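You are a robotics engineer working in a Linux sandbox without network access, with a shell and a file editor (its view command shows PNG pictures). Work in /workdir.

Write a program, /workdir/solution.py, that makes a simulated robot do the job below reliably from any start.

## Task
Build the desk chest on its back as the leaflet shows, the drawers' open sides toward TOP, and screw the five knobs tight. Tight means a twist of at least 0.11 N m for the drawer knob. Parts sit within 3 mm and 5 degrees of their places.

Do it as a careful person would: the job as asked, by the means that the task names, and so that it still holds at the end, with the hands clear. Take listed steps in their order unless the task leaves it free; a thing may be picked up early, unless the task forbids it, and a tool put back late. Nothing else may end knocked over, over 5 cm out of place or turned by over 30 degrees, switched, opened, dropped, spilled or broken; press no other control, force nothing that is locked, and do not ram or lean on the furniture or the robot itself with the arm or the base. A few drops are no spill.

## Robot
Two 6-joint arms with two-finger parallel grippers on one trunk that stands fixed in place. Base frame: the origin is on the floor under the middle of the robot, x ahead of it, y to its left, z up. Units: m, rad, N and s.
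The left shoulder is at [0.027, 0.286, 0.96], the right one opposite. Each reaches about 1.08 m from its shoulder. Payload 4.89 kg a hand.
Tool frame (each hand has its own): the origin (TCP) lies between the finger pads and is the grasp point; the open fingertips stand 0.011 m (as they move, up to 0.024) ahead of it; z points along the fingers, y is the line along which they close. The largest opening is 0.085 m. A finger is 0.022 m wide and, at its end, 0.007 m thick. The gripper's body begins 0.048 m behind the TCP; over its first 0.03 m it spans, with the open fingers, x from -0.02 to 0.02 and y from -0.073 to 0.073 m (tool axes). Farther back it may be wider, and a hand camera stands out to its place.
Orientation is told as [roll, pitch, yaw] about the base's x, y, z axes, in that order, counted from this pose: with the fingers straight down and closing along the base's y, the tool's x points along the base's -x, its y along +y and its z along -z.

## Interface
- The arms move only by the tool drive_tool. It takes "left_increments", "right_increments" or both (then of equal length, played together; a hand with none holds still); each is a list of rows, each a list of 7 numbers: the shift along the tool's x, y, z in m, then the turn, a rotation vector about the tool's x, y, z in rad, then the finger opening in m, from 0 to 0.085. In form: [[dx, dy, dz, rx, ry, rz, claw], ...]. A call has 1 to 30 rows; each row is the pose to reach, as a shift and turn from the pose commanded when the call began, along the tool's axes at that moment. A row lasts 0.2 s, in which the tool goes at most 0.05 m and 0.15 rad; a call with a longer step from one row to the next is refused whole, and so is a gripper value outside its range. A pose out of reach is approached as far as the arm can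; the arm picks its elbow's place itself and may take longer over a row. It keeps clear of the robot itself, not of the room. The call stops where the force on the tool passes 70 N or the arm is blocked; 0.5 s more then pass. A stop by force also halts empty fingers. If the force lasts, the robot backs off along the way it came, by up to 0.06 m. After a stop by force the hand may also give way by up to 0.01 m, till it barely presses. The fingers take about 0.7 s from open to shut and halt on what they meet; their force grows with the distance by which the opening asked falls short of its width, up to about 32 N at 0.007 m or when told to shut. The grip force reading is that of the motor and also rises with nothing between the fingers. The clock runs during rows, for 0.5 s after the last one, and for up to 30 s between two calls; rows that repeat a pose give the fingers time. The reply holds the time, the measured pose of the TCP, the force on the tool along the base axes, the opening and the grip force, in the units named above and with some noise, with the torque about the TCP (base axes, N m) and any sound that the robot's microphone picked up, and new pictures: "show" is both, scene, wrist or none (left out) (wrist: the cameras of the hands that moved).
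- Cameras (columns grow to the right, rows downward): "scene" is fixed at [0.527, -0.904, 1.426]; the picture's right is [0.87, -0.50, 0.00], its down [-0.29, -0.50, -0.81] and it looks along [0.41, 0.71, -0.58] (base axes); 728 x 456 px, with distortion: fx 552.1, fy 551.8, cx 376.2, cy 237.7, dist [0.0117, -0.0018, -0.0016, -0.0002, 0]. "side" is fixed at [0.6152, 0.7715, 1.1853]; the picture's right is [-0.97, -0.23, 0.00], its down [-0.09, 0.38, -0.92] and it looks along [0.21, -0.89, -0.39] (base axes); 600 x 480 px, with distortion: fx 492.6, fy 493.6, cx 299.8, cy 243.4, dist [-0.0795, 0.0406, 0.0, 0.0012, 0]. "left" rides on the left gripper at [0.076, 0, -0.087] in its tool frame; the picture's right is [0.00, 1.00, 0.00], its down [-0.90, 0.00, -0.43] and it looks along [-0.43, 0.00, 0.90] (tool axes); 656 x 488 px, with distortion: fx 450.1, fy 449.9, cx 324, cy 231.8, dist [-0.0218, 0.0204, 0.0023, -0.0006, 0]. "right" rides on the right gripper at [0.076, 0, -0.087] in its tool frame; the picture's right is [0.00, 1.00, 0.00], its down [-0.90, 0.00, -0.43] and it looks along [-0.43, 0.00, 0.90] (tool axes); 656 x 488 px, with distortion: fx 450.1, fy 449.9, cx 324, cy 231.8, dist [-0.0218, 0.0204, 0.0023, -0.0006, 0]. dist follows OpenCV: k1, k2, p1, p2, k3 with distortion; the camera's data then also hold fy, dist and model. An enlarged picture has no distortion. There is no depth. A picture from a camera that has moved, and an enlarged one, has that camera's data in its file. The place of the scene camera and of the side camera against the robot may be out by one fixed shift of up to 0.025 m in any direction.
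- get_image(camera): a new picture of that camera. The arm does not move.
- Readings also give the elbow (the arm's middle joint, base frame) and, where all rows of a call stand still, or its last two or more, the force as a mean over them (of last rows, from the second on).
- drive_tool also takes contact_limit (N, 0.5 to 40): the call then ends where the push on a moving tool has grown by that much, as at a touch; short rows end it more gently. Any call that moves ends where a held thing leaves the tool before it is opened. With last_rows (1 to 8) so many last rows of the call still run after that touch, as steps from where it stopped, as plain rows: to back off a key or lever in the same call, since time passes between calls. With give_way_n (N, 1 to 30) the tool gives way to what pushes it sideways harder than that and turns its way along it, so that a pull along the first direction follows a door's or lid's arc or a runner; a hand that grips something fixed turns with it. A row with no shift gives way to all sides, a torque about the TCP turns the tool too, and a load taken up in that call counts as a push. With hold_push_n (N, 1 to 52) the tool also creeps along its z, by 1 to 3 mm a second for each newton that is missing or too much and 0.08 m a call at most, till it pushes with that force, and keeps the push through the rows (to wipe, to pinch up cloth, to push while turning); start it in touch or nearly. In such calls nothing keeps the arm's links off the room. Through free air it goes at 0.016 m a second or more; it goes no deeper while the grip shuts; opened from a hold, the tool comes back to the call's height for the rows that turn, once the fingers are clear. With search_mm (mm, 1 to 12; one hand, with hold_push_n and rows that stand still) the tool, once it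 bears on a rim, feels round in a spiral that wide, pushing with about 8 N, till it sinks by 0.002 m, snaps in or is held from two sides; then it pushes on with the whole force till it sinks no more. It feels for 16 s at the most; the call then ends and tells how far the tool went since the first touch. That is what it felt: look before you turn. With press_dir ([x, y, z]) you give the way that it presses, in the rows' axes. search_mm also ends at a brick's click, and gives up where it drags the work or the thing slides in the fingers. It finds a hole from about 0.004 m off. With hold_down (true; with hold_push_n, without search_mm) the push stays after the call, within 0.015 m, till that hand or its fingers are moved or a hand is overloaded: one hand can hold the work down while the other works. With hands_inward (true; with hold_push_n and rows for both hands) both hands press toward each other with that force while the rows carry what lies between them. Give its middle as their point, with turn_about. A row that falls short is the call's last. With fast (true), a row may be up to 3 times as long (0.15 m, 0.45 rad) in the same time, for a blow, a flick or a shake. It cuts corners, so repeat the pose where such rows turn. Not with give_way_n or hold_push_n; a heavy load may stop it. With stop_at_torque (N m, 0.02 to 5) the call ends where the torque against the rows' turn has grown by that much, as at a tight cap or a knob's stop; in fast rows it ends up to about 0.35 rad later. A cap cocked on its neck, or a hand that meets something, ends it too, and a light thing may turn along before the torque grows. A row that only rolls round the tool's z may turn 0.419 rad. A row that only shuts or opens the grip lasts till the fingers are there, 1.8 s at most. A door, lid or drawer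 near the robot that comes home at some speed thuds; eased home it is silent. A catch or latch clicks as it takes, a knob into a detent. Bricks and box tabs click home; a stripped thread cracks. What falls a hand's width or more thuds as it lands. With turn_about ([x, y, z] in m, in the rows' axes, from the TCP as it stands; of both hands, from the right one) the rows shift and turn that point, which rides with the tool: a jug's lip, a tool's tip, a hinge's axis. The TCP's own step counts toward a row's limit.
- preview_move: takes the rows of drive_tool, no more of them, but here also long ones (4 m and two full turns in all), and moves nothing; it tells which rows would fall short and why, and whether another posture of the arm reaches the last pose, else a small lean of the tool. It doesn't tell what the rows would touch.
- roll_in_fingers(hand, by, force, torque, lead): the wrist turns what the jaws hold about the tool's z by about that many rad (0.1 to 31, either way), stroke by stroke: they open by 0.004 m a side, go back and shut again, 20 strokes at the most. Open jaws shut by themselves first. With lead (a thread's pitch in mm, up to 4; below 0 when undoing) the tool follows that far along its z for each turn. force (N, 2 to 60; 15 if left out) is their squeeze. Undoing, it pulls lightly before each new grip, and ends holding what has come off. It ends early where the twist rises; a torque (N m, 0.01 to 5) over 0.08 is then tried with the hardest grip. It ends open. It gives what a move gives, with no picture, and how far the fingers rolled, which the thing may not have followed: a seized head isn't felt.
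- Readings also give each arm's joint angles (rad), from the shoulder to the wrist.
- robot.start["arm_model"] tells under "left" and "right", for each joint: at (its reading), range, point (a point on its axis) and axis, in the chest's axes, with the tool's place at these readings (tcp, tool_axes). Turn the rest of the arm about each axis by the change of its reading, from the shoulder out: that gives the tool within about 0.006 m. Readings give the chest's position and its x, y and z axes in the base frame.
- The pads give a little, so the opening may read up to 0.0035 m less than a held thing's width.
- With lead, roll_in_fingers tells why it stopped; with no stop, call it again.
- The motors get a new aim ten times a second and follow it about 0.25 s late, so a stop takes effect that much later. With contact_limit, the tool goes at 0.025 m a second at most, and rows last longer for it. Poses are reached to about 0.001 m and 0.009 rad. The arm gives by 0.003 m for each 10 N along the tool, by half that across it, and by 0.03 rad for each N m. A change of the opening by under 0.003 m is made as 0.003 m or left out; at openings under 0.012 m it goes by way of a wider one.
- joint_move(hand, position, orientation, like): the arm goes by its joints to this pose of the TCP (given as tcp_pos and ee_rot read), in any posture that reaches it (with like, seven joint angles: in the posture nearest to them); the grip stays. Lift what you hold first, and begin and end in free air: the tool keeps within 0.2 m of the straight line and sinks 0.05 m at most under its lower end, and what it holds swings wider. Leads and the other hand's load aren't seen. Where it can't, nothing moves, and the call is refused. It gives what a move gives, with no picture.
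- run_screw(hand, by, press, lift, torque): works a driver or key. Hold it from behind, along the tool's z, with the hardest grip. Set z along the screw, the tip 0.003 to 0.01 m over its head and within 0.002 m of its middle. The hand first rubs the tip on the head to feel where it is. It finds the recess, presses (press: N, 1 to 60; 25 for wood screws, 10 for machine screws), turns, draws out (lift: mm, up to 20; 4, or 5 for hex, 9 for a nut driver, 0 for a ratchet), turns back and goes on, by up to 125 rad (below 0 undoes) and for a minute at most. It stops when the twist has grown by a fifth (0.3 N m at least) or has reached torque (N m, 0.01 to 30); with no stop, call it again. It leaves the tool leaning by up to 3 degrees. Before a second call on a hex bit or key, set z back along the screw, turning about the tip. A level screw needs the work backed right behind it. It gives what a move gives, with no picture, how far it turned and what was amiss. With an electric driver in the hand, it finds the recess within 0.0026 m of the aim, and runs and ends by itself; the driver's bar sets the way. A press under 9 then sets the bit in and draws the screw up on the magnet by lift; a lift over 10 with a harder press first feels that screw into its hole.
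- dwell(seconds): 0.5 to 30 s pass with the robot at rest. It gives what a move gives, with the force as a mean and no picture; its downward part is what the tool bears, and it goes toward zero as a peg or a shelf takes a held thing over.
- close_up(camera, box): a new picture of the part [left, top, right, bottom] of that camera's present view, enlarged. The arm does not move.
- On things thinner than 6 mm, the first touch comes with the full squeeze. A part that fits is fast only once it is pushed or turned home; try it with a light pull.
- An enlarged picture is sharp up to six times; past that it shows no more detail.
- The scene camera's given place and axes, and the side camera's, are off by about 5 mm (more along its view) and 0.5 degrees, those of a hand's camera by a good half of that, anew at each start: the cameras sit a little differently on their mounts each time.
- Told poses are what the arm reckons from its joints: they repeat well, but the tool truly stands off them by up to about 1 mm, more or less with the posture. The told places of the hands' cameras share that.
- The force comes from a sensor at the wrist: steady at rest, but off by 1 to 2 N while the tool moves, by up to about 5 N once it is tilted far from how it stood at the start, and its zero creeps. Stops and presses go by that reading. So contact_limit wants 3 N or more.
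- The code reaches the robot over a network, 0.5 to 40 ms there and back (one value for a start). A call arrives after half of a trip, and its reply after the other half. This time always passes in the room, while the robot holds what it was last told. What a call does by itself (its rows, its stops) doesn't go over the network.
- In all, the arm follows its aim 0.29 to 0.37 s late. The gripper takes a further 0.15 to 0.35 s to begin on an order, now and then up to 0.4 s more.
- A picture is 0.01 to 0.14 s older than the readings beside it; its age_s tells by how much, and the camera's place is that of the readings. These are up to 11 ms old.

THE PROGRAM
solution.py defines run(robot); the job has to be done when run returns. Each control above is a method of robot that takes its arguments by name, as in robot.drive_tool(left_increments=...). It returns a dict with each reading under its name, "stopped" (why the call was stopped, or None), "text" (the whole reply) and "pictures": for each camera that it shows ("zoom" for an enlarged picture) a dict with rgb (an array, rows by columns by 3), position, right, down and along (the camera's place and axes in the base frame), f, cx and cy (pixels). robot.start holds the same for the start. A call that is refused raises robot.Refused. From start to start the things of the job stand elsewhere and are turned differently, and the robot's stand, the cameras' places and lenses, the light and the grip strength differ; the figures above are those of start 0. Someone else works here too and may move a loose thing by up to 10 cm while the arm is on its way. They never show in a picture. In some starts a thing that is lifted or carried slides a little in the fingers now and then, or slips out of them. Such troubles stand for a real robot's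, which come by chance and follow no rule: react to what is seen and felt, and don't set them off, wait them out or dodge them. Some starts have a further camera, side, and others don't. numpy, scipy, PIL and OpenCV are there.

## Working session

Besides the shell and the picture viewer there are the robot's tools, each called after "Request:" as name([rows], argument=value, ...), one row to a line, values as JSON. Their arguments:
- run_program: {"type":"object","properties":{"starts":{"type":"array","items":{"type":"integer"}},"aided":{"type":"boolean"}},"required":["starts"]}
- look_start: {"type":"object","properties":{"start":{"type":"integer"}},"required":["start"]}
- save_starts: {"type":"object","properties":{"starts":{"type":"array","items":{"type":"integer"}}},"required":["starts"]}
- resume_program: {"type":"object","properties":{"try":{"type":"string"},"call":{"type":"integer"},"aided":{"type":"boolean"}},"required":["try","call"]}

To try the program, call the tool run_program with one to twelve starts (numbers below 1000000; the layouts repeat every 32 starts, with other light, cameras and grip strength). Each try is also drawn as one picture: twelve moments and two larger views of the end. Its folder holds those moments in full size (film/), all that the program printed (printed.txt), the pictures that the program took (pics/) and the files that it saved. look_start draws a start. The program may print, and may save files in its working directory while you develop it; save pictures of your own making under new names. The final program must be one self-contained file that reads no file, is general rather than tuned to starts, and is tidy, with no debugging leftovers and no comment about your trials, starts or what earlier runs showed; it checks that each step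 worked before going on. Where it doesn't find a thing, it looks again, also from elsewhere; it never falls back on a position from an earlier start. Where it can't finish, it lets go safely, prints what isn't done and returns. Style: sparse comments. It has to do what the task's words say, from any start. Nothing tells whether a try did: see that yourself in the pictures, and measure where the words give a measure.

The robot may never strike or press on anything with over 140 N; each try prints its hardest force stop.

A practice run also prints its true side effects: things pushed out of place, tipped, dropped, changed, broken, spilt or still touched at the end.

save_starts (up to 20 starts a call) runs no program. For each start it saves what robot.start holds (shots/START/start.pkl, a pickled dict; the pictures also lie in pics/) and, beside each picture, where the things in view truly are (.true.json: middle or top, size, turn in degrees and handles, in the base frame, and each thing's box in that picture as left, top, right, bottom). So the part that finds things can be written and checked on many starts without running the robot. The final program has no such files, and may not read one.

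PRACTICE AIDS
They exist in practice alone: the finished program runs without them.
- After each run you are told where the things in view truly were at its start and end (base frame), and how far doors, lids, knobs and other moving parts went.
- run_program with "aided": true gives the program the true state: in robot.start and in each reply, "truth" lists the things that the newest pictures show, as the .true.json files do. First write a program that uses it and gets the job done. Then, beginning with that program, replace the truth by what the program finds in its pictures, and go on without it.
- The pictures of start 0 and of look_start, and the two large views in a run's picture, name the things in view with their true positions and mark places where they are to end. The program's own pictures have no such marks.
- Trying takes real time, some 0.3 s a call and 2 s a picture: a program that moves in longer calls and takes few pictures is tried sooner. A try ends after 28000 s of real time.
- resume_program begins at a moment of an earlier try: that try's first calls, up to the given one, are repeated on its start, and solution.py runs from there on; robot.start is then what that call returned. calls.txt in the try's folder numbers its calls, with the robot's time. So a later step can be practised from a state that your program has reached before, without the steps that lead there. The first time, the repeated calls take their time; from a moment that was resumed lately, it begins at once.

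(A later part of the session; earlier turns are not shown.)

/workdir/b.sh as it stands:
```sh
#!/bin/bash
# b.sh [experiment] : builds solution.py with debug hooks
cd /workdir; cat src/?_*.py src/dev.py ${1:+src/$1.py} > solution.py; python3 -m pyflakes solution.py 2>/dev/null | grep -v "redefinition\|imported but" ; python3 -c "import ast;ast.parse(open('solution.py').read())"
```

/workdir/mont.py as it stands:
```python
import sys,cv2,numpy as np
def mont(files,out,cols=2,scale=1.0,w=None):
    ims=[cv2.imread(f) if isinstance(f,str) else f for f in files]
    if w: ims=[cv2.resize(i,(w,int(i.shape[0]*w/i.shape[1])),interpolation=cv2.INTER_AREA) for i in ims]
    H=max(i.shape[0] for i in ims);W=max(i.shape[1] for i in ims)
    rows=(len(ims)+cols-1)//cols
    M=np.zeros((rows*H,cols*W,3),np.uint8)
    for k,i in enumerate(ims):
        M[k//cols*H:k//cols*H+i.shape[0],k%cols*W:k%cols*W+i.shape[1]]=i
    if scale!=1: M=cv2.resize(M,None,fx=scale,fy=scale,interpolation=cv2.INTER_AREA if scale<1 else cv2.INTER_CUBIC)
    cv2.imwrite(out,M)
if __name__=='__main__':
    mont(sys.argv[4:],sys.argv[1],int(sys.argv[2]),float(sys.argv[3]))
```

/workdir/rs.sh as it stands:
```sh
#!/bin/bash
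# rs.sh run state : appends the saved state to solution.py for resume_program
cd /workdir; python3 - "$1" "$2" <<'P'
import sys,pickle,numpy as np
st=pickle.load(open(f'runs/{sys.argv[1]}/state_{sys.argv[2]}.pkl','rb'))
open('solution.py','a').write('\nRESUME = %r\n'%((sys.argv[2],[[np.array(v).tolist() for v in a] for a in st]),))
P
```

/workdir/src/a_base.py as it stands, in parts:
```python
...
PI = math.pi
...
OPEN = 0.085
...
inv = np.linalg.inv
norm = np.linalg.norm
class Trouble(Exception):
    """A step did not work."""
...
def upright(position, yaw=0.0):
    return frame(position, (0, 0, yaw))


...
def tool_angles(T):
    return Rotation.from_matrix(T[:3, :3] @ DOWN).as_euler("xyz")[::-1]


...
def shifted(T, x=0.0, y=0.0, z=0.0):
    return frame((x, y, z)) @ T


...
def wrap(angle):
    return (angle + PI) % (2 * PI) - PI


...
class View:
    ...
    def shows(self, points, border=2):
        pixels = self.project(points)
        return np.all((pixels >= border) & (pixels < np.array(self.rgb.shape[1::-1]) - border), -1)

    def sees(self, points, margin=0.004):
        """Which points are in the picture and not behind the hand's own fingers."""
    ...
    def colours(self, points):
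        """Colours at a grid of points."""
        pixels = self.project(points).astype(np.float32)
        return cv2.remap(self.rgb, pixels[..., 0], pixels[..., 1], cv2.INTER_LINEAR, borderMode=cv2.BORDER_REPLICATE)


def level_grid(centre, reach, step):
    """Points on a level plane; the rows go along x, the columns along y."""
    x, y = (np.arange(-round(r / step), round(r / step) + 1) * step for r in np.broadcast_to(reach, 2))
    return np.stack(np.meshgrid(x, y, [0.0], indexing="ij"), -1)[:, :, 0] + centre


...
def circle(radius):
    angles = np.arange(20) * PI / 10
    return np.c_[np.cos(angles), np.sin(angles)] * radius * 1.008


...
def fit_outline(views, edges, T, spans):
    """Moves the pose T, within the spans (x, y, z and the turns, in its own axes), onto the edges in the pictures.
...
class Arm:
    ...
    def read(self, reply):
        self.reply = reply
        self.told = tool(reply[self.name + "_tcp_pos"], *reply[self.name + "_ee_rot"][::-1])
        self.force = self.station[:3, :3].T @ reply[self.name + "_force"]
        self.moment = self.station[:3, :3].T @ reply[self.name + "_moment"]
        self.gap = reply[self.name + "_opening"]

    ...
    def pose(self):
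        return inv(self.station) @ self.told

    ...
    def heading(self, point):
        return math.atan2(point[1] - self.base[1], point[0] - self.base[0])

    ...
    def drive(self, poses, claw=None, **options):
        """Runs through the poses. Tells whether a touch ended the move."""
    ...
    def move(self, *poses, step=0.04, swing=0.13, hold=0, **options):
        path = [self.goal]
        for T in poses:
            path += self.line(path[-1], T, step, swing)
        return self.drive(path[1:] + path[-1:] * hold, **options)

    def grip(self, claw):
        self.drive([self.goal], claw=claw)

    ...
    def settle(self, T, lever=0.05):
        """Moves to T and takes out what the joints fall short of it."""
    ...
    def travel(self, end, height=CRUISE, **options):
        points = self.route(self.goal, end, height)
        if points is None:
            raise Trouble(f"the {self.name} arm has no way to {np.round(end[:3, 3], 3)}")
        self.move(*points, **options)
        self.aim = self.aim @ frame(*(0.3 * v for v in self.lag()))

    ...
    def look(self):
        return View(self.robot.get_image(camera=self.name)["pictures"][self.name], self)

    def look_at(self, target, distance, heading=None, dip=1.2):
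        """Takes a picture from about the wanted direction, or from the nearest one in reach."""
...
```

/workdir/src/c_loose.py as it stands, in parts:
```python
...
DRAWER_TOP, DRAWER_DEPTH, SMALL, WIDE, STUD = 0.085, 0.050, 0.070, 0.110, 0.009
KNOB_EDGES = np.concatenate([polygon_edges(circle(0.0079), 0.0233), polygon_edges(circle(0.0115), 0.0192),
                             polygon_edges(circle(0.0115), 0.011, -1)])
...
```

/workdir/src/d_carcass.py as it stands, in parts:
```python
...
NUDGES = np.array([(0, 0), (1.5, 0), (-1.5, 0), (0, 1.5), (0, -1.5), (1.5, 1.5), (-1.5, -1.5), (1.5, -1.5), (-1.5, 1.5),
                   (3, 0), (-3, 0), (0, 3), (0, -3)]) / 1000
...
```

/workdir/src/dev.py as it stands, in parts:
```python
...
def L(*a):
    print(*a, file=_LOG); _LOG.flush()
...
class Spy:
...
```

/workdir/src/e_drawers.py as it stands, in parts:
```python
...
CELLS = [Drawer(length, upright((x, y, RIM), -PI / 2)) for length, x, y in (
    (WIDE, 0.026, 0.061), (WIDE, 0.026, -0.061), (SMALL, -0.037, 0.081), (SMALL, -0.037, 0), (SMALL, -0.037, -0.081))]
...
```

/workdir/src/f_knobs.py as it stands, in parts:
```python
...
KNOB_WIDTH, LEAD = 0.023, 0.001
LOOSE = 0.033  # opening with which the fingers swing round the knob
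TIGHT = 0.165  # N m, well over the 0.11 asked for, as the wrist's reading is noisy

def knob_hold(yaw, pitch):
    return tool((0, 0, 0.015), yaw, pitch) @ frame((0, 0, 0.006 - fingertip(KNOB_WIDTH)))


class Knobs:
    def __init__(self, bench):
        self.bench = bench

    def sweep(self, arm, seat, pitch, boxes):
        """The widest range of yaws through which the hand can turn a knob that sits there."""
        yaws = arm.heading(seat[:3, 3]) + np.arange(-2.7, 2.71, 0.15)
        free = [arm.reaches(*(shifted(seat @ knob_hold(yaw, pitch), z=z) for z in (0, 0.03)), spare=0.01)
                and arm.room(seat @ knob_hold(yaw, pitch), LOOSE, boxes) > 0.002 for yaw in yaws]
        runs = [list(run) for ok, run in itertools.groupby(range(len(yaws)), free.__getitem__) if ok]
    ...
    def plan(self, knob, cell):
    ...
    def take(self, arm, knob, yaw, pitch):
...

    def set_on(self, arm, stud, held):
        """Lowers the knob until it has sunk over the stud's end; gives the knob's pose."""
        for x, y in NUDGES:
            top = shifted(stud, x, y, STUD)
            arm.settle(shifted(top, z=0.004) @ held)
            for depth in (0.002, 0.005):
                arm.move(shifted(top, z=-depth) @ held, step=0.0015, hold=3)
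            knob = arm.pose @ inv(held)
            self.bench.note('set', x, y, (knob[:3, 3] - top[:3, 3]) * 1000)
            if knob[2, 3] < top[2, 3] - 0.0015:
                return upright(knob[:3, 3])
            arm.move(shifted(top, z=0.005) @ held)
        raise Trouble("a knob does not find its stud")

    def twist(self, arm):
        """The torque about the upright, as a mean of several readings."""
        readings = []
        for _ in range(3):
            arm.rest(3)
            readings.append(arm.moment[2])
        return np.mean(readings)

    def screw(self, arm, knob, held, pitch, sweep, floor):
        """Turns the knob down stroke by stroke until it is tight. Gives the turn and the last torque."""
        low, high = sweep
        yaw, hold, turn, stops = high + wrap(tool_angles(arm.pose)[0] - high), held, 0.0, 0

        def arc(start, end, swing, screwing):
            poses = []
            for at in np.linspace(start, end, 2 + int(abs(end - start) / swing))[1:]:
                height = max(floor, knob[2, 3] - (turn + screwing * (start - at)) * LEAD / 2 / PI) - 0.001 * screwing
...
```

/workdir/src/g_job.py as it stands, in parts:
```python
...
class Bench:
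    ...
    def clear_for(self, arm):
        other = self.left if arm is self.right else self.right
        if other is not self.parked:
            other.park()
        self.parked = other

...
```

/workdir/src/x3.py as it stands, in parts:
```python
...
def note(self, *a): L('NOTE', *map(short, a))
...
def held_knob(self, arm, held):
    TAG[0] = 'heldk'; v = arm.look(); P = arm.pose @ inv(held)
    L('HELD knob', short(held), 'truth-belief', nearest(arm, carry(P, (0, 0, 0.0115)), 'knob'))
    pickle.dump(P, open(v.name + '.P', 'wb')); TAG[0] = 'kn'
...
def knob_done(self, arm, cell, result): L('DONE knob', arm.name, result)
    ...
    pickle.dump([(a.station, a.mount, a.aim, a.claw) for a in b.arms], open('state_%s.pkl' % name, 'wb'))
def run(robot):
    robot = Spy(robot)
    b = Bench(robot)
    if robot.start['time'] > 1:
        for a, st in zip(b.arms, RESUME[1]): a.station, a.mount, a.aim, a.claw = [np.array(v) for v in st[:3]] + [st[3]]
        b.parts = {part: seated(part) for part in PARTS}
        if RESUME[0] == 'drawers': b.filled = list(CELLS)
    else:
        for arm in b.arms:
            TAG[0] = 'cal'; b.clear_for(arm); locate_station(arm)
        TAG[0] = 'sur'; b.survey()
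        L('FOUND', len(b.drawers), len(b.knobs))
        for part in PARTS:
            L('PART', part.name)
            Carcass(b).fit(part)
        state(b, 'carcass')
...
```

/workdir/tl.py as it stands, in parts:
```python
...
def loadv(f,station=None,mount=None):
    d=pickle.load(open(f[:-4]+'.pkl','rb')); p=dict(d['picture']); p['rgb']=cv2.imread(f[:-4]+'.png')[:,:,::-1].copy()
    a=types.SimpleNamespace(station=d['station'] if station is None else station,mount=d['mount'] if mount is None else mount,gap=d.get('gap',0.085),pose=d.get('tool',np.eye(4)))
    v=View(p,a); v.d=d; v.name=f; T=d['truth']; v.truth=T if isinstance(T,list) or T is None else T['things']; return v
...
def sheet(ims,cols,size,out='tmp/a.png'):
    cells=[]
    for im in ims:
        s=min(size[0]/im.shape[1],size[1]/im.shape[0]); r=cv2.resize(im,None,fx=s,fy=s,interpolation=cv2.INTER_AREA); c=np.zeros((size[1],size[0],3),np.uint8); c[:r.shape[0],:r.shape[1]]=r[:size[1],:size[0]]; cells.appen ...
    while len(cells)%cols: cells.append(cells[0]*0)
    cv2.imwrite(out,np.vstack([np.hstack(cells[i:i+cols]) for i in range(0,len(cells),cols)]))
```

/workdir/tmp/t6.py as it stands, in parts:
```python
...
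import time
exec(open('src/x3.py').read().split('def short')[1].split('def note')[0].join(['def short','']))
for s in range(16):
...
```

View /workdir/tmp/a.png

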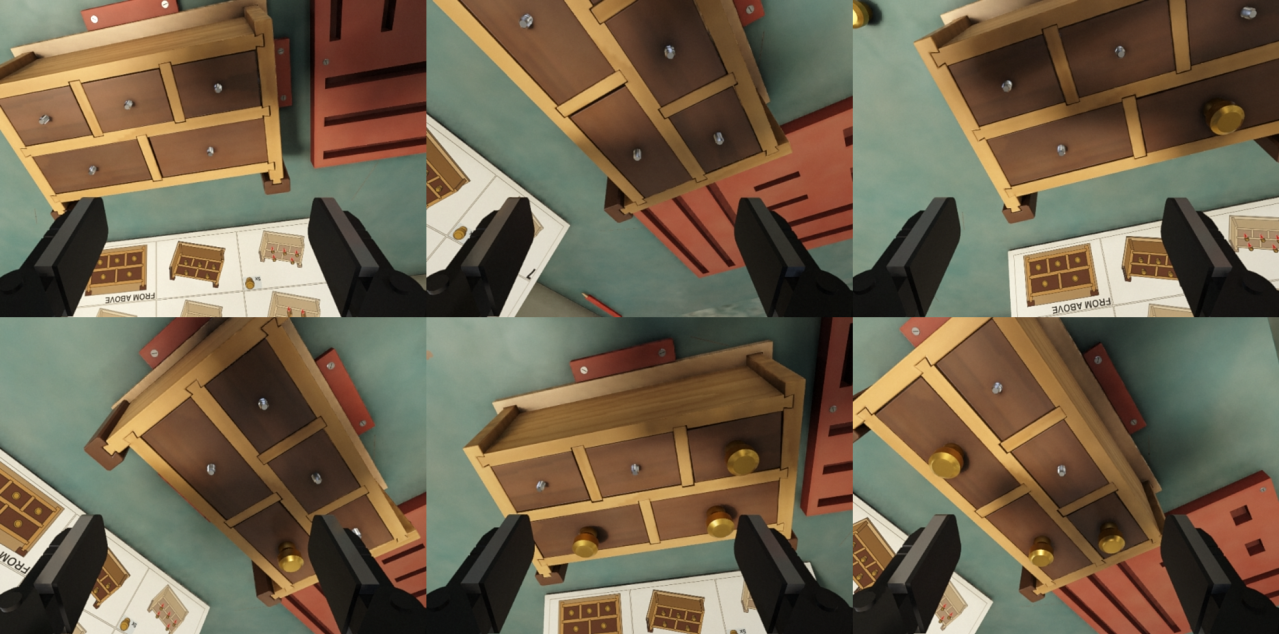

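```bash
cd /workdir && sed -n '76,99p;304,345p' runs/021_start0/log.txt | cut -c1-175; tail -8 runs/021_start0/log.txt | cut -c1-175
```

```text
  76 r t945 3 [0.0244 0.0538 0.1265] [ 1.33 -0.4  -0.  ] e [ 0.1 -0.1 -0.  -0.  -0.   7. ] F [-1.1  0.4  1.9] M [-0.12 -0.17 -0.1 ] g 0.0332 m0.030  
  77 r t946 3 [0.0244 0.0538 0.1265] [ 1.33 -0.4  -0.  ] e [ 0.1 -0.1 -0.  -0.  -0.   7. ] F [-1.1  0.2  1.5] M [-0.05 -0.17 -0.09] g 0.0332 m0.030  
  78 r t947 3 [0.0244 0.0538 0.1265] [ 1.33 -0.4  -0.  ] e [ 0.1 -0.1 -0.  -0.  -0.   7. ] F [-1.3  0.5  1.7] M [-0.1  -0.19 -0.11] g 0.0332 m0.030  
NOTE stroke 38.000 True 0.160
  79 r t950 5 [0.0246 0.0535 0.1259] [ 1.47 -0.4  -0.  ] e [ 0.  -0.1 -0.3  1.7 -4.  12.4] F [-0.9 -0.1  1.8] M [-0.1  -0.17 -0.11] g 0.0227 m0.019  
  80 r t951 21 [0.0241 0.0532 0.1257] [ 1.33 -0.41 -0.01] e [   4.1  -10.9    0.5   -3.9   -7.8 1964.6] F [0.1 1.7 2.2] M [-0.07 -0.19 -0.26] g 0.0227 m0.032 stopped in row 4 
  81 r t952 3 [0.0241 0.0533 0.1257] [ 1.34 -0.4  -0.  ] e [ 0.   0.1  0.  -0.8  1.1  9.4] F [-0.9 -1.   1.6] M [-0.07 -0.13 -0.24] g 0.0227 m0.031  
  82 r t954 3 [0.0241 0.0533 0.1257] [ 1.34 -0.4  -0.  ] e [ 0.   0.1  0.  -0.8  1.1  9.4] F [-1.   0.1  1.5] M [-0.08 -0.18 -0.12] g 0.0227 m0.031  
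  83 r t955 3 [0.0241 0.0533 0.1257] [ 1.34 -0.4  -0.  ] e [ 0.   0.1  0.  -0.8  1.1  9.4] F [-1.   0.1  1.5] M [-0.03 -0.17 -0.1 ] g 0.0227 m0.031  
  84 r t956 1 [0.0241 0.0533 0.1257] [ 1.34 -0.4  -0.  ] e [ 0.   0.1  0.  -0.8  1.1  9.4] F [-0.8  0.1  1.7] M [-0.04 -0.14 -0.07] g 0.0332 m0.031  
  85 r t957 3 [0.0241 0.0533 0.1257] [ 1.34 -0.4  -0.  ] e [ 0.   0.1  0.  -0.8  1.1  9.4] F [-1.2  0.2  1.5] M [-0.04 -0.2  -0.09] g 0.0332 m0.031  
  86 r t959 3 [0.0241 0.0533 0.1257] [ 1.34 -0.4  -0.  ] e [ 0.   0.1  0.  -0.8  1.1  9.4] F [-1.  -0.3  1.6] M [ 0.01 -0.16 -0.08] g 0.0332 m0.031  
  87 r t960 3 [0.0241 0.0533 0.1257] [ 1.34 -0.4  -0.  ] e [ 0.   0.1  0.  -0.8  1.1  9.4] F [-0.9  0.1  1.7] M [-0.05 -0.16 -0.07] g 0.0332 m0.031  
NOTE stroke 38.100 True 0.073
  88 r t962 5 [0.0248 0.0543 0.1263] [ 1.47 -0.4  -0.  ] e [ 0.2  0.7  0.1 -3.9  0.3  9.9] F [-1.2 -0.4  1.9] M [-0.02 -0.15 -0.07] g 0.0227 m0.017  
  89 r t963 21 [0.0241 0.0544 0.1261] [ 1.29 -0.4  -0.  ] e [   4.1   -9.7    0.9   -4.    -3.9 1926. ] F [0.3 0.6 1.4] M [-0.02 -0.2  -0.22] g 0.0227 m0.034 stopped in row 3 
  90 r t965 3 [0.0241 0.0544 0.1261] [ 1.29 -0.4  -0.  ] e [0.  0.  0.  0.5 1.8 2.8] F [-0.9  0.5  1.7] M [-0.02 -0.17 -0.22] g 0.0227 m0.034  
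  91 r t966 3 [0.0241 0.0544 0.1261] [ 1.29 -0.4  -0.  ] e [ 0.  0.  0. -0. -0.  4.] F [-0.8  0.4  1.6] M [-0.02 -0.17 -0.2 ] g 0.0227 m0.034  
  92 r t967 3 [0.0241 0.0544 0.1261] [ 1.29 -0.4  -0.  ] e [ 0.  0.  0. -0. -0.  4.] F [-0.7  0.6  1.6] M [-0.05 -0.15 -0.19] g 0.0227 m0.034  
  93 r t968 1 [0.0241 0.0544 0.1261] [ 1.29 -0.4  -0.  ] e [ 0.  0.  0. -0. -0.  4.] F [-0.9 -0.2  1.4] M [-0.01 -0.16 -0.06] g 0.0332 m0.034  
  94 r t970 3 [0.0241 0.0544 0.1262] [ 1.29 -0.4  -0.  ] e [-0.  -0.   0.1 -0.  -0.   4. ] F [-0.8  0.1  1.5] M [-0.04 -0.13 -0.06] g 0.0332 m0.034  
  95 r t971 3 [0.0241 0.0544 0.1262] [ 1.29 -0.4  -0.  ] e [-0.  -0.   0.1 -0.  -0.   4. ] F [-1.1  0.2  1.8] M [-0.08 -0.17 -0.08] g 0.0332 m0.034  
  96 r t972 3 [0.0241 0.0544 0.1262] [ 1.29 -0.4  -0.  ] e [-0.  -0.   0.1 -0.  -0.   4. ] F [-1.  -0.   1.6] M [-0.06 -0.16 -0.07] g 0.0332 m0.034  
NOTE stroke 38.300 True 0.133
NOTE knob plan right -0.100 -0.157 (-2.325 3.075)
  280 r t1415 20 [-0.0781  0.0097  0.2203] [-0.22 -0.13 -0.  ] e [ 1.1  0.   0.  -1.6  1.3  7.1] F [-0.3  0.6  0.6] M [-0.06 -0.03 -0.03] g 0.0848 m0.085  
  282 r t1418 12 [-0.0607 -0.0361  0.2203] [ 0.98 -0.12  0.  ] e [ 0.6 -0.2  0.  -1.9  2.4  6.6] F [-0.3  0.8  0.8] M [-0.08 -0.05 -0.01] g 0.0848 m0.084  
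NOTE front 0.500 [ 1.5 -1.  -2. ]
  284 r t1422 17 [-0.0042 -0.4481  0.0767] [-0.15 -0.1   0.01] e [ 2.9  0.1 -0.3  4.9 -1.8  9.6] F [ 0.1 -0.1  1.1] M [0.06 0.03 0.  ] g 0.044 m0.099  
NOTE knob take 0.816 T[-0.006  -0.4485  0.    ][0. 0. 0.] T[-0.0055 -0.4485  0.    ][0. 0. 0.]
  286 r t1423 1 [-0.0049 -0.4483  0.0666] [-0.15 -0.1  -0.  ] e [ 2.8 -0.  -0.4 -1.8  0.3  3.9] F [-0.2  0.3  1.5] M [-0.   -0.01 -0.02] g 0.044 m0.101  
  287 r t1425 7 [-0.006  -0.4478  0.0316] [-0.15 -0.1   0.  ] e [ 1.7  0.4 -0.4  0.1 -0.   4.1] F [-0.2  0.2  1.2] M [ 0.02 -0.01 -0.01] g 0.044 m0.105  
  288 r t1427 1 [-0.006  -0.4478  0.0316] [-0.15 -0.1   0.  ] e [ 1.7  0.5 -0.4  0.1 -0.   4.1] F [-0.2  0.4  1.2] M [ 0.01 -0.02 -0.02] g 0.0227 m0.105  
  289 r t1429 5 [-0.0054 -0.4483  0.0521] [-0.15 -0.1   0.  ] e [ 2.3 -0.1  0.1  0.1 -0.   4.1] F [ 0.2  0.1 -0.1] M [ 0.01  0.03 -0.01] g 0.0227 m0.103  
  291 r t1436 31 [-0.0352 -0.0009  0.1482] [ 3.08 -0.1  -0.  ] e [ 0.2  0.1 -0.4  2.2  0.7  1.6] F [ 0.2 -0.   0.4] M [ 0.04  0.01 -0.01] g 0.0227 m0.019  
HELD knob T[-0.0001  0.      0.0316][ 0.  -0.1  0. ] truth-belief [ -0.9  82.6 -21. ] yaw -99.0 tilt 0
  293 r t1437 1 [-0.0349 -0.0007  0.1375] [ 3.08 -0.1  -0.  ] e [ 0.5  0.3 -0.1  2.2  0.7  1.6] F [ 0.2 -0.   0.1] M [ 0.02  0.01 -0.02] g 0.0227 m0.021  
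  294 r t1439 7 [-0.035  -0.0008  0.1365] [ 3.08 -0.1  -0.  ] e [ 0.4  0.2  4.9  2.  -1.3  1.6] F [-0.5  0.1  9.8] M [ 0.    0.04 -0.01] g 0.0227 m0.022  
  295 r t1441 6 [-0.0348 -0.0007  0.1364] [ 3.08 -0.1  -0.  ] e [ 0.6  0.3  7.8  3.9 -2.4  1.4] F [-1.2 -0.2 14.8] M [-0.02  0.11 -0.01] g 0.0227 m0.022  
NOTE set 0.000 0.000 [0.6899 0.3872 2.8258]
  296 r t1442 1 [-0.0344 -0.0007  0.1382] [ 3.08 -0.1  -0.  ] e [ 1.   0.3 -0.4  2.2  0.7  0.6] F [-0.2  0.1  0.3] M [ 0.01 -0.02 -0.02] g 0.0227 m0.020  
  297 r t1443 1 [-0.0334 -0.0005  0.1371] [ 3.08 -0.1  -0.  ] e [ 0.5  0.5 -0.5  2.2  0.7  0.6] F [-0.1 -0.3  0.3] M [ 0.07 -0.02 -0.03] g 0.0227 m0.020  
  298 r t1444 1 [-0.0339 -0.0013  0.1378] [ 3.08 -0.1  -0.  ] e [ 0.  -0.2  0.2  2.2  0.7  0.6] F [ 0.   0.2 -0.3] M [-0.02  0.   -0.01] g 0.0227 m0.020  
  299 r t1446 7 [-0.0336 -0.0011  0.1365] [ 3.08 -0.1  -0.  ] e [ 0.3 -0.1  4.9  2.  -1.3  0.6] F [-0.7 -0.   7.3] M [-0.   -0.01 -0.03] g 0.0227 m0.021  
  300 r t1448 6 [-0.0334 -0.001   0.1365] [ 3.08 -0.1  -0.  ] e [ 0.5 -0.   7.9  3.9 -2.4  1.4] F [-1.  -0.1 12.8] M [-0.01  0.04 -0.03] g 0.0227 m0.021  
NOTE set 0.002 0.000 [0.5892 0.0835 2.9256]
  301 r t1449 1 [-0.0333 -0.0012  0.138 ] [ 3.08 -0.1  -0.  ] e [ 0.6 -0.1 -0.6  2.2  0.7  1.6] F [-0.2 -0.2 -0.3] M [ 0.04 -0.05 -0.03] g 0.0227 m0.020  
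  302 r t1450 1 [-0.0373 -0.0013  0.1381] [ 3.08 -0.1  -0.  ] e [-0.4 -0.3  0.5  2.2  0.7  1.6] F [ 0.   0.  -0.4] M [ 0.04 -0.   -0.03] g 0.0227 m0.023  
  303 r t1452 7 [-0.0368 -0.0013  0.1367] [ 3.08 -0.1  -0.  ] e [ 0.1 -0.3  5.1  2.  -2.3  1.6] F [-0.8 -0.2  7.4] M [ 0.04  0.01 -0.02] g 0.0227 m0.024  
  304 r t1454 6 [-0.0362 -0.0008  0.1336] [ 3.08 -0.1   0.  ] e [ 0.7  0.2  5.  -2.  -2.   2. ] F [-1.2  0.3  7.8] M [ 0.11 -0.08 -0.01] g 0.0227 m0.023  
NOTE set -0.002 0.000 [0.7783 0.1084 0.025 ]
  305 r t1455 1 [-0.0365 -0.001   0.1375] [ 3.08 -0.1  -0.  ] e [ 0.4 -0.  -1.1  0.  -1.2  1.8] F [-0.2  1.7 -1.8] M [ 0.19 -0.14 -0.03] g 0.0227 m0.023  
  306 r t1456 1 [-0.0353  0.0005  0.1379] [ 3.08 -0.1   0.  ] e [ 0.1 -0.   0.3 -4.7  2.2  2.3] F [-0.5 -0.3 -0.9] M [-0.02 -0.09 -0.02] g 0.0227 m0.020  
  307 r t1458 8 [-0.0352  0.0004  0.1336] [ 3.08 -0.1   0.  ] e [ 0.2 -0.1  2.  -1.9 -1.   2. ] F [-1.2 -0.8  3.9] M [ 0.13 -0.1  -0.01] g 0.0227 m0.022  
  308 r t1460 6 [-0.0352  0.0004  0.1336] [ 3.08 -0.1   0.  ] e [ 0.2 -0.1  5.  -2.  -2.   2. ] F [-1.3 -0.5  9.6] M [ 0.09 -0.01 -0.01] g 0.0227 m0.022  
NOTE set 0.000 0.002 [ 0.2813 -0.1941  0.0278]
  309 r t1461 1 [-0.035   0.0005  0.1378] [ 3.08 -0.1   0.  ] e [ 0.4 -0.  -0.8 -4.8  1.2  2.3] F [-0.  -0.3 -1.3] M [ 0.07 -0.   -0.03] g 0.0227 m0.020  
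  310 r t1462 1 [-0.0355 -0.001   0.1377] [ 3.08 -0.1  -0.  ] e [-0.1  1.5  0.1  0.3  2.8  1.8] F [-1.   3.3 -0.3] M [ 0.13 -0.06 -0.02] g 0.0227 m0.021  
  311 r t1462 1 [-0.0356 -0.0015  0.1377] [ 3.08 -0.1  -0.01] e [-0.2  1.   0.1  5.9 -2.5  1.2] F [-1.   6.2  0.6] M [ 0.26  0.02 -0.05] g 0.0227 m0.023  
  312 r t1463 1 [-0.0355 -0.0016  0.1379] [ 3.08 -0.1  -0.  ] e [-0.1  0.9  0.3  2.  -2.3  3.6] F [0.5 7.8 0. ] M [ 0.46 -0.02 -0.03] g 0.0227 m0.022  
  313 r t1465 7 [-0.0354 -0.0015  0.1338] [ 3.08 -0.1  -0.  ] e [ 0.   1.   2.2 -0.2 -4.2  3.8] F [-0.5  8.2  3.7] M [ 0.37  0.01 -0.02] g 0.0227 m0.023  
  314 r t1467 5 [-0.0353 -0.0014  0.1336] [ 3.08 -0.1  -0.  ] e [ 0.1  1.1  5.  -0.2 -4.2  3.8] F [-1.4  8.2  8.5] M [ 0.34  0.01 -0.03] g 0.0227 m0.023  
NOTE set 0.000 -0.002 [0.244  1.0648 0.0239]
  315 r t1468 1 [-0.0352 -0.0033  0.1381] [ 3.08 -0.1   0.  ] e [ 0.2 -0.8 -0.5 -2.9 -1.   2.1] F [-0.1  5.7 -0.6] M [ 0.13 -0.03 -0.01] g 0.0227 m0.022  
  316 r t1469 1 [-0.0334 -0.0021  0.1377] [ 3.07 -0.1   0.01] e [  0.5  -2.5   0.1 -13.9  -1.2   1.1] F [-0.3  0.4 -0.6] M [-0.03 -0.04 -0.  ] g 0.0227 m0.019  
  317 r t1470 1 [-0.0337  0.0002  0.1376] [ 3.08 -0.1  -0.01] e [ 0.2 -0.2  0.   6.3  2.4  1.2] F [-0.3  0.  -0.6] M [ 0.01 -0.05 -0.  ] g 0.0227 m0.019  
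  346 r t1511 1 [-0.0351 -0.0014  0.1384] [ 3.07 -0.1  -0.01] e [ 0.3  2.6  0.8 10.8 -4.9 -6.3] F [-0.5  5.4 -0.8] M [ 0.11 -0.   -0.01] g 0.0227 m0.024  
  347 r t1512 1 [-0.0353 -0.0024  0.1389] [ 3.08 -0.1  -0.01] e [ 0.1  1.6  1.3  4.9 -2.5  3.3] F [0.6 9.  0.5] M [ 0.35 -0.03 -0.03] g 0.0227 m0.023  
  348 r t1513 1 [-0.0353 -0.0029  0.1389] [ 3.08 -0.1  -0.  ] e [ 0.1  1.1  1.3  2.  -2.3  4.6] F [ 0.2 12.2  3.2] M [ 0.49 -0.03 -0.02] g 0.0227 m0.023  
  349 r t1514 1 [-0.0352 -0.0031  0.1378] [ 3.07 -0.1  -0.01] e [ 0.2  0.9  0.2  7.1  0.4 -0.9] F [ 0.7 13.8  3.6] M [ 0.42 -0.12  0.01] g 0.0227 m0.023  
  350 r t1516 8 [-0.0358 -0.0034  0.1342] [ 3.07 -0.1  -0.01] e [-0.4  0.6  2.6  9.  -0.8 -1.1] F [-0.4 13.8  6.6] M [ 0.49 -0.14 -0.01] g 0.0227 m0.024  
  351 r t1518 5 [-0.0359 -0.0033  0.1341] [ 3.07 -0.1  -0.01] e [-0.5  0.7  5.5  6.9 -2.6 -0.9] F [-1.4 13.8 12.3] M [ 0.4  -0.14 -0.02] g 0.0227 m0.025  
NOTE set 0.000 -0.003 [-0.4092  0.8888  0.5206]
  352 r t1518 1 [-0.0357 -0.0042  0.1352] [ 3.07 -0.1  -0.01] e [-0.3 -0.2 -3.4  9.4  4.2 -1.1] F [-0.1 11.6 -3.2] M [ 0.49 -0.18  0.01] g 0.0227 m0.023  
```

```bash
cd /workdir && for d in runs/017* runs/019* runs/020* runs/021*; do echo $d $(ls -l --time-style=+%T $d/pics | awk '{print $6}' | sort | sed -n '2p;$p' | tr '\n' ' ') $(ls -l --time-style=+%T $d/*.pkl | awk '{print $6}' | sort | sed -n '1p;$p' | tr '\n' ' ') $(tail -1 $d/calls.txt); done; python3 mont.py tmp/a.png 4 0.5 runs/021_start0/*heldk_r.png $(ls runs/020_start0/*held_r.png | sed -n '1p;3p;4p;6p')
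```

```text
runs/017_start14 00:00:00 00:00:00 00:57:29 00:58:40 72 103.6 s get_image
runs/017_start2 00:00:00 00:00:00 00:57:30 00:58:42 72 103.8 s get_image
runs/017_start7 00:00:00 00:00:00 00:57:29 00:58:42 72 106.0 s get_image
runs/017_start9 00:00:00 00:00:00 00:57:29 00:58:41 72 101.5 s get_image
runs/019_start0 00:00:00 00:00:00 01:09:54 01:15:08 289 452.7 s get_image
runs/020_start0 00:00:00 00:00:00 01:21:50 01:31:13 2108 2943.2 s drive_tool
runs/021_start0 00:00:00 00:00:00 02:15:20 02:24:42 783 1518.3 s drive_tool
```

View /workdir/tmp/a.png

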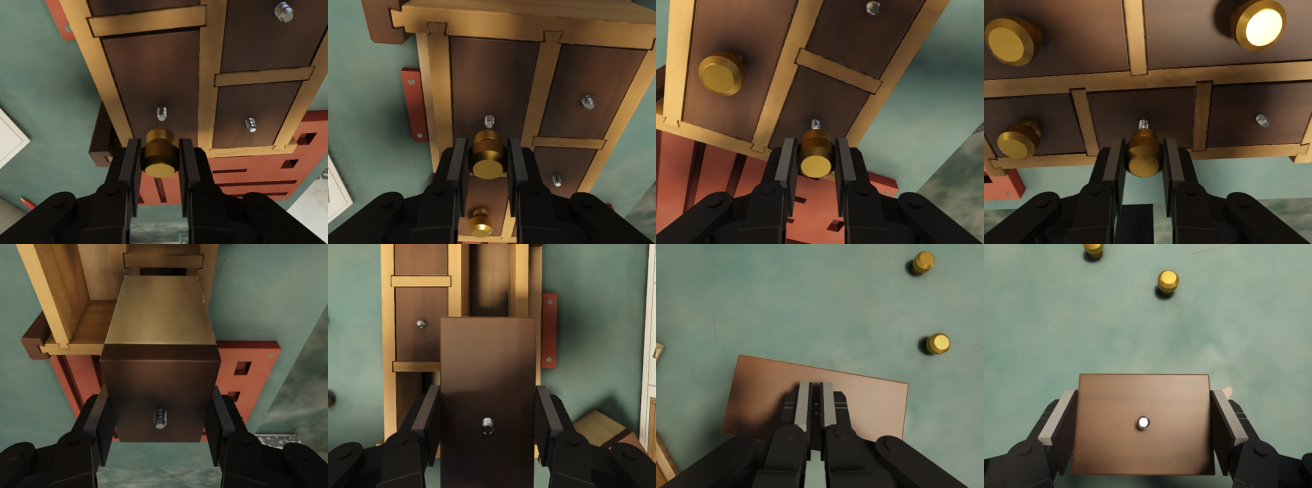

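```bash
cd /workdir && cat > tmp/t7.py <<'E'
from tl import *
def find_stud(view, near, within):
    step=0.00025
    grid = level_grid(near + (0,0,STUD/2), within + 0.009, step)
    if not view.sees(grid[::8,::8]).all(): return None
    rgb=view.colours(grid)
    warm=(rgb[...,0]-rgb[...,2])/(rgb[...,0]+rgb[...,2]+10)
    sight=(near-view.pose[:3,3]); lean=sight[:2]/sight[2]*STUD/2
    at=level_grid((0,0,0),0.009,step)[...,:2]
    off=norm(at-np.clip(at@lean/(lean@lean+1e-12),-1,1)[...,None]*lean,axis=-1)
    head,ring=off<0.0029,(off>0.0031)&(off<0.005)
    sc=cv2.filter2D(warm,-1,(ring/ring.sum()-head/head.sum()).astype(np.float32))
    sc[norm(grid[...,:2]-near[:2],axis=-1)>within]=-1
    i=np.unravel_index(sc.argmax(),sc.shape)
    return grid[i][:2],sc.max(),warm,i
ims=[]
for f in sorted(glob.glob('runs/021_start0/*kn_r.png')+glob.glob('runs/021_start0/*heldk_r.png')):
    v=loadv(f); out=[]
    for c in CELLS:
        r=find_stud(v,c.pose[:3,3],0.004)
        out.append('(%5.2f %5.2f %.2f)'%(*(r[0]-c.pose[:2,3])*1000,r[1]) if r else ' '*18)
        if r and len(ims)<24: im=cv2.cvtColor(np.clip(r[2]*500+80,0,255).astype(np.uint8),cv2.COLOR_GRAY2BGR); cv2.circle(im,r[3][::-1],1,(0,0,255),-1); ims.append(im)
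    print(f[-14:],*out)
sheet(ims,12,(105,105))
E
python3 tmp/t7.py
```

```text
0/006_kn_r.png (-0.50 -0.25 0.24) (-0.25 -0.75 0.22) (-0.25 -2.00 0.23) ( 0.50 -1.50 0.20) ( 0.50 -1.00 0.19)
0/007_kn_r.png ( 0.00  0.00 0.19)                    ( 0.25 -1.75 0.21) ( 0.75 -1.75 0.20)                   
0/008_kn_r.png                                                                                               
09_heldk_r.png (-0.50 -0.25 0.15)                    ( 0.50 -1.75 0.19)                                      
0/010_kn_r.png ( 3.75 -1.25 0.03) (-0.75 -0.75 0.25)                    (-0.50 -1.25 0.25) (-1.00 -1.00 0.23)
0/011_kn_r.png                    (-0.50 -1.25 0.24)                    (-0.50 -1.75 0.17) (-0.50 -2.00 0.20)
0/012_kn_r.png                                                                                               
13_heldk_r.png                                                                             ( 1.00 -1.75 0.24)
0/014_kn_r.png (-2.25  0.25 -0.02)                    ( 0.00 -1.50 0.26) ( 0.50 -1.25 0.24)                   
0/015_kn_r.png ( 4.00  0.00 0.05)                    ( 0.75 -1.50 0.23) ( 0.75 -1.25 0.25)                   
0/016_kn_r.png                                                                                               
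17_heldk_r.png ( 2.50 -0.75 0.06)                                                                            
0/018_kn_r.png                    (-0.75  2.25 -0.03) ( 3.50  1.75 0.03) ( 0.50 -1.25 0.25) ( 0.25 -1.00 0.25)
0/019_kn_r.png ( 3.75  1.25 0.03) ( 4.00  0.00 0.04) (-0.75 -3.75 0.02) ( 1.00 -1.50 0.26) ( 0.50 -1.00 0.25)
0/020_kn_r.png                                                                                               
21_heldk_r.png (-3.75  0.75 0.05)                    (-3.50  1.75 0.01)                    ( 1.00  0.25 0.19)
```

```bash
cd /workdir && python3 - <<'E'
p='src/f_knobs.py'; s=open(p).read()
s=s.replace('''class Knobs:
''','''def find_stud(view, front, within=0.004):
    """The foot of a grey stud near that point of a drawer's front, if one shows."""
    step = 0.00025
    grid = level_grid(front + (0, 0, STUD / 2), within + 0.009, step)
    if not view.sees(grid[::8, ::8]).all():
        return None
    rgb = view.colours(grid)
    warmth = (rgb[..., 0] - rgb[..., 2]) / (rgb[..., 0] + rgb[..., 2] + 10)
    sight = front - view.pose[:3, 3]
    lean, at = sight[:2] / sight[2] * STUD / 2, level_grid((0, 0, 0), 0.009, step)[..., :2]
    radius = norm(at - np.clip(at @ lean / (lean @ lean + 1e-12), -1, 1)[..., None] * lean, axis=-1)
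    stud, ring = radius < 0.0029, (radius > 0.0031) & (radius < 0.005)
    scores = cv2.filter2D(warmth, -1, (ring / ring.sum() - stud / stud.sum()).astype(np.float32))
    scores[norm((grid - front)[..., :2], axis=-1) > within] = 0
    return grid[np.unravel_index(scores.argmax(), scores.shape)] - (0, 0, STUD / 2) if scores.max() > 0.1 else None


class Knobs:
''')
a=s.index("    def set_on("); b=s.index("    def twist(")
s=s[:a]+'''    def locate_stud(self, arm, cell):
        middle, found = cell.pose[:3, 3], []
        for swing in (-0.5, 0.5, 0, 1, -1):
            stud = find_stud(arm.look_at(middle, 0.22, arm.heading(middle) + swing, 1.15), middle)
            found += [] if stud is None else [stud]
            if len(found) >= 2:
                self.bench.note('stud', (np.array(found) - middle)[:, :2].ravel() * 1000)
                return np.mean(found, 0)
        raise Trouble("a drawer's stud is not to be seen")

    def set_on(self, arm, stud, held):
        """Feels the drawer's front with the knob, then lowers it until it sinks over the stud. Gives the hold."""
        beside = shifted(stud, y=-0.017)
        arm.move(shifted(beside, z=STUD + 0.012) @ held, shifted(beside, z=0.007) @ held, step=0.01)
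        if not arm.move(shifted(beside, z=-0.008) @ held, step=0.002, contact_limit=5):
            raise Trouble("the knob does not touch the drawer")
        drop = (arm.pose @ inv(held))[2, 3] - stud[2, 3]
        held = shifted(held, z=drop)
        arm.move(shifted(beside, z=STUD + 0.012) @ held, shifted(stud, z=STUD + 0.012) @ held, step=0.01, hold=2)
        view = arm.look()
        knob = arm.pose @ inv(held)
        seen, share = fit_outline([view], KNOB_EDGES, knob, (0.004, 0, 0, 0, 0, 0))
        self.bench.note('in hand', drop * 1000, share, (inv(knob) @ seen)[:3, 3] * 1000)
        if share > 0.5:
            held = inv(seen) @ arm.pose
        for x, y in NUDGES * 0.8:
            top = shifted(stud, x, y, STUD)
            arm.settle(shifted(top, z=0.004) @ held)
            arm.move(shifted(top, z=-0.0045) @ held, step=0.0012, hold=3)
            knob = arm.pose @ inv(held)
            self.bench.note('set', x, y, (knob[:3, 3] - top[:3, 3]) * 1000)
            if knob[2, 3] < top[2, 3] - 0.0015:
                return held
            arm.move(shifted(top, z=0.005) @ held)
        raise Trouble("a knob does not find its stud")

'''+s[b:]
a=s.index("    def screw(");
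s=s[:a]+'''    def tighten(self, arm, pose_at, yaw):
        """With the fingers round the seated knob, turns it in small steps until it bears enough torque."""
        free = self.twist(arm)
        arm.grip(0)
        for step in range(1, 16):
            arm.drive([pose_at(yaw - 0.035 * step)] * 3)
            self.bench.note('step', step, abs(arm.moment[2] - free))
            if abs(arm.moment[2] - free) > TIGHT + 0.02 and abs(self.twist(arm) - free) > TIGHT:
                return True
        return False

    def screw(self, arm, held, pitch, sweep, front):
        """Turns the knob down stroke by stroke, and tight."""
        low, high = sweep
        x, y, start = (arm.pose @ inv(held))[:3, 3]
        hold, turn = held, 0.0

        def pose_at(yaw, ahead=0.0):
            return upright((x, y, max(front, start - (turn + ahead) * LEAD / 2 / PI) - 0.001), yaw) @ hold

        def yaw_now():
            return (low + high) / 2 + wrap(tool_angles(arm.pose)[0] - (low + high) / 2)

        def arc(start, end, swing):
            return np.linspace(start, end, 2 + int(abs(end - start) / swing))[1:]

        for _ in range(45):
            first = yaw_now()
            yaws = arc(first, low, 0.14 if turn + first - low < 33 else 0.1)
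            stopped = arm.drive([pose_at(yaw, first - yaw) for yaw in yaws], stop_at_torque=0.18)
            turn += first - yaw_now()
            hold = knob_hold(0, pitch)
            back = [arm.goal] + [shifted(pose_at(yaw), z=0.001) for yaw in arc(yaw_now(), high, 0.3)]
            arm.drive(back + back[-1:] * 3, claw=[LOOSE] * (len(back) + 2) + [LOOSE if stopped else 0], fast=True)
            self.bench.note('stroke', turn, stopped)
            if stopped and self.tighten(arm, pose_at, high):
                return turn
            if abs(arm.gap - KNOB_WIDTH) > 0.003 or turn > 55:
                break
        raise Trouble("a knob does not get tight")

    def fit(self, cell):
        bench = self.bench
        plans = [(plan, knob) for knob in bench.knobs if (plan := self.plan(knob, cell))]
        if not plans:
            raise Trouble("no knob is in reach")
        (_, arm, pitch, yaw, sweep), knob = min(plans, key=lambda pair: pair[0][0])
        bench.note('knob plan', arm.name, pitch, yaw, sweep)
        bench.clear_for(arm)
        arm.claw = OPEN
        stud = upright(self.locate_stud(arm, cell), sweep[1])
        held = self.take(arm, knob, yaw, pitch)
        bench.knobs = [other for other in bench.knobs if other is not knob]
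        arm.travel(shifted(stud @ held, z=STUD + 0.015))
        bench.held_knob(arm, held)
        held = self.set_on(arm, stud, held)
        result = self.screw(arm, held, pitch, sweep, stud[2, 3])
        arm.grip(LOOSE)
        arm.move(shifted(arm.goal, z=0.03))
        bench.screwed.append(stud)
        bench.knob_done(arm, cell, result)
'''
s=s.replace("TIGHT = 0.165 ","TIGHT = 0.19 ")
open(p,'w').write(s)
p='src/x3.py'; s=open(p).read()
s=s.replace("def run(robot):\n    robot = Spy(robot)\n","""def run(robot):
    robot = Spy(robot)
    try: job(robot)
    except Exception as e:
        import traceback; L('FAIL', traceback.format_exc()[-500:]); print('FAIL', e)
        r = robot.get_image(camera='scene'); cv2.imwrite('fail.png', r['pictures']['scene']['rgb'][:, :, ::-1]); L(r.get('truth'))
def job(robot):
""")
open(p,'w').write(s)
E
./b.sh x3; ./rs.sh 020_start0 drawers
```

```text
(no output)
```

Request:
resume_program(try="020_start0", call=431, aided=true)

```text
start 0: the program ran to its end; ended at 1664 s after 321 calls; force stops 0; side effects: none; picture: runs/022_start0/film.png
truly, at the start (base frame, m): chest side middle [0.79, 0.32, 0.789], turned 90.0 degrees; chest side middle [0.789, 0.265, 0.789], turned -90.0 degrees; chest top middle [0.96, 0.22, 0.787], turned -90.0 degrees; chest shelf middle [1.01, 0.22, 0.787], turned -90.0 degrees; chest floor middle [0.91, 0.22, 0.787], turned -90.0 degrees; drawer divider middle [0.835, 0.21, 0.786], turned -90.0 degrees; drawer divider middle [0.835, 0.158, 0.786], turned -90.0 degrees; drawer divider middle [0.835, 0.106, 0.786], turned -90.0 degrees; chest foot middle [0.74, 0.195, 0.787], turned -90.0 degrees; chest foot middle [0.74, 0.125, 0.787], turned -90.0 degrees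; small drawer middle [1.075, -0.25, 0.787], turned -55.0 degrees; small drawer middle [0.794, -0.46, 0.787], turned 157.0 degrees; small drawer middle [0.903, -0.335, 0.787], turned -67.0 degrees; wide drawer middle [1.073, -0.386, 0.787], turned -89.0 degrees; wide drawer middle [0.961, -0.44, 0.787], turned -156.0 degrees; drawer knob middle [0.785, -0.311, 0.751], turned 155.0 degrees
truly, at the end (base frame, m): chest side middle [0.899, 0.023, 0.79], turned 90.0 degrees; chest side middle [0.899, -0.224, 0.79], turned -90.0 degrees; chest top middle [0.831, -0.101, 0.792], turned -90.0 degrees; chest shelf middle [0.895, -0.101, 0.792], turned -90.0 degrees; chest floor middle [0.957, -0.101, 0.792], turned -90.0 degrees; drawer divider middle [0.926, -0.101, 0.792], turned -90.0 degrees; drawer divider middle [0.863, -0.061, 0.792], turned -90.0 degrees; drawer divider middle [0.862, -0.141, 0.792], turned -90.0 degrees; chest foot middle [0.986, 0.023, 0.792], turned -90.0 degrees; chest foot middle [0.985, -0.224, 0.792], turned -90.0 degrees; small drawer middle [0.862, -0.182, 0.797], turned -91.0 degrees; small drawer middle [0.863, -0.02, 0.797], turned -91.0 degrees; small drawer middle [0.863, -0.101, 0.797], turned -91.0 degrees; wide drawer middle [0.926, -0.041, 0.797], turned -90.0 degrees; wide drawer middle [0.926, -0.162, 0.797], turned -90.0 degrees; drawer knob middle [0.863, -0.02, 0.847], turned -99.0 degrees
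```

```bash
cd /workdir; d=$(ls -d runs/* | tail -1); echo $d; grep "^NOTE\|^DONE\|^STATE\|^FOUND" $d/log.txt | grep -v "stroke.*False\|knob take\|knob plan" | cut -c1-150 | tr '\n' ';' | sed 's/NOTE //g; s/DONE/\nDONE/g'
```

```text
runs/022_start0
FOUND 0 5;stud [-0.75 -0.25 -0.25 -0.25];in hand 0.452 0.417 [-1. -0.  0.];set 0.000 0.000 [ 0.2672 -0.3439 -2.9237];stroke 37.846 True;step 1 0.157;step 2 0.157;step 3 0.197;step 4 0.247;
DONE knob right 37.84579499624805;stud [-1.25 -0.75 -0.5  -1.25];in hand -0.027 0.583 [-0.5  0.   0. ];set 0.000 0.000 [-0.1776  0.3585 -2.9469];stroke 37.586 True;step 1 0.160;step 2 0.190;step 3 0.180;step 4 0.200;step 5 0.190;step 6 0.250;
DONE knob right 37.58603299611616;stud [ 0.   -1.5   0.5  -1.75];in hand 0.594 0.625 [-0.2 -0.  -0. ];set 0.000 0.000 [-0.0038  0.5114 -2.765 ];stroke 37.571 True;step 1 0.050;step 2 0.200;step 3 0.220;
DONE knob right 37.571164249161086;stud [-0.5  -1.5  -0.25 -1.75];in hand 0.589 0.769 [-0.  0.  0.];set 0.000 0.000 [-0.1108  0.2668  0.1345];set 0.001 0.000 [0.4084 0.4113 0.3372];set -0.001 0.000 [0.6745 0.5127 0.136 ];set 0.000 0.001 [-0.186   0.2551 -2.8613];stroke 37.611 True;step 1 0.063;step 2 0.183;step 3 0.193;step 4 0.243;
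DONE knob right 37.61067736248283;stud [-1.5 -1.  -1.  -1. ];in hand 0.890 0.667 [-1.15  0.    0.  ];set 0.000 0.000 [ 0.7638 -0.0882 -2.8617];stroke 37.598 True;step 1 0.177;step 2 0.157;step 3 0.186;step 4 0.257;
DONE knob right 37.59823634053259;
```

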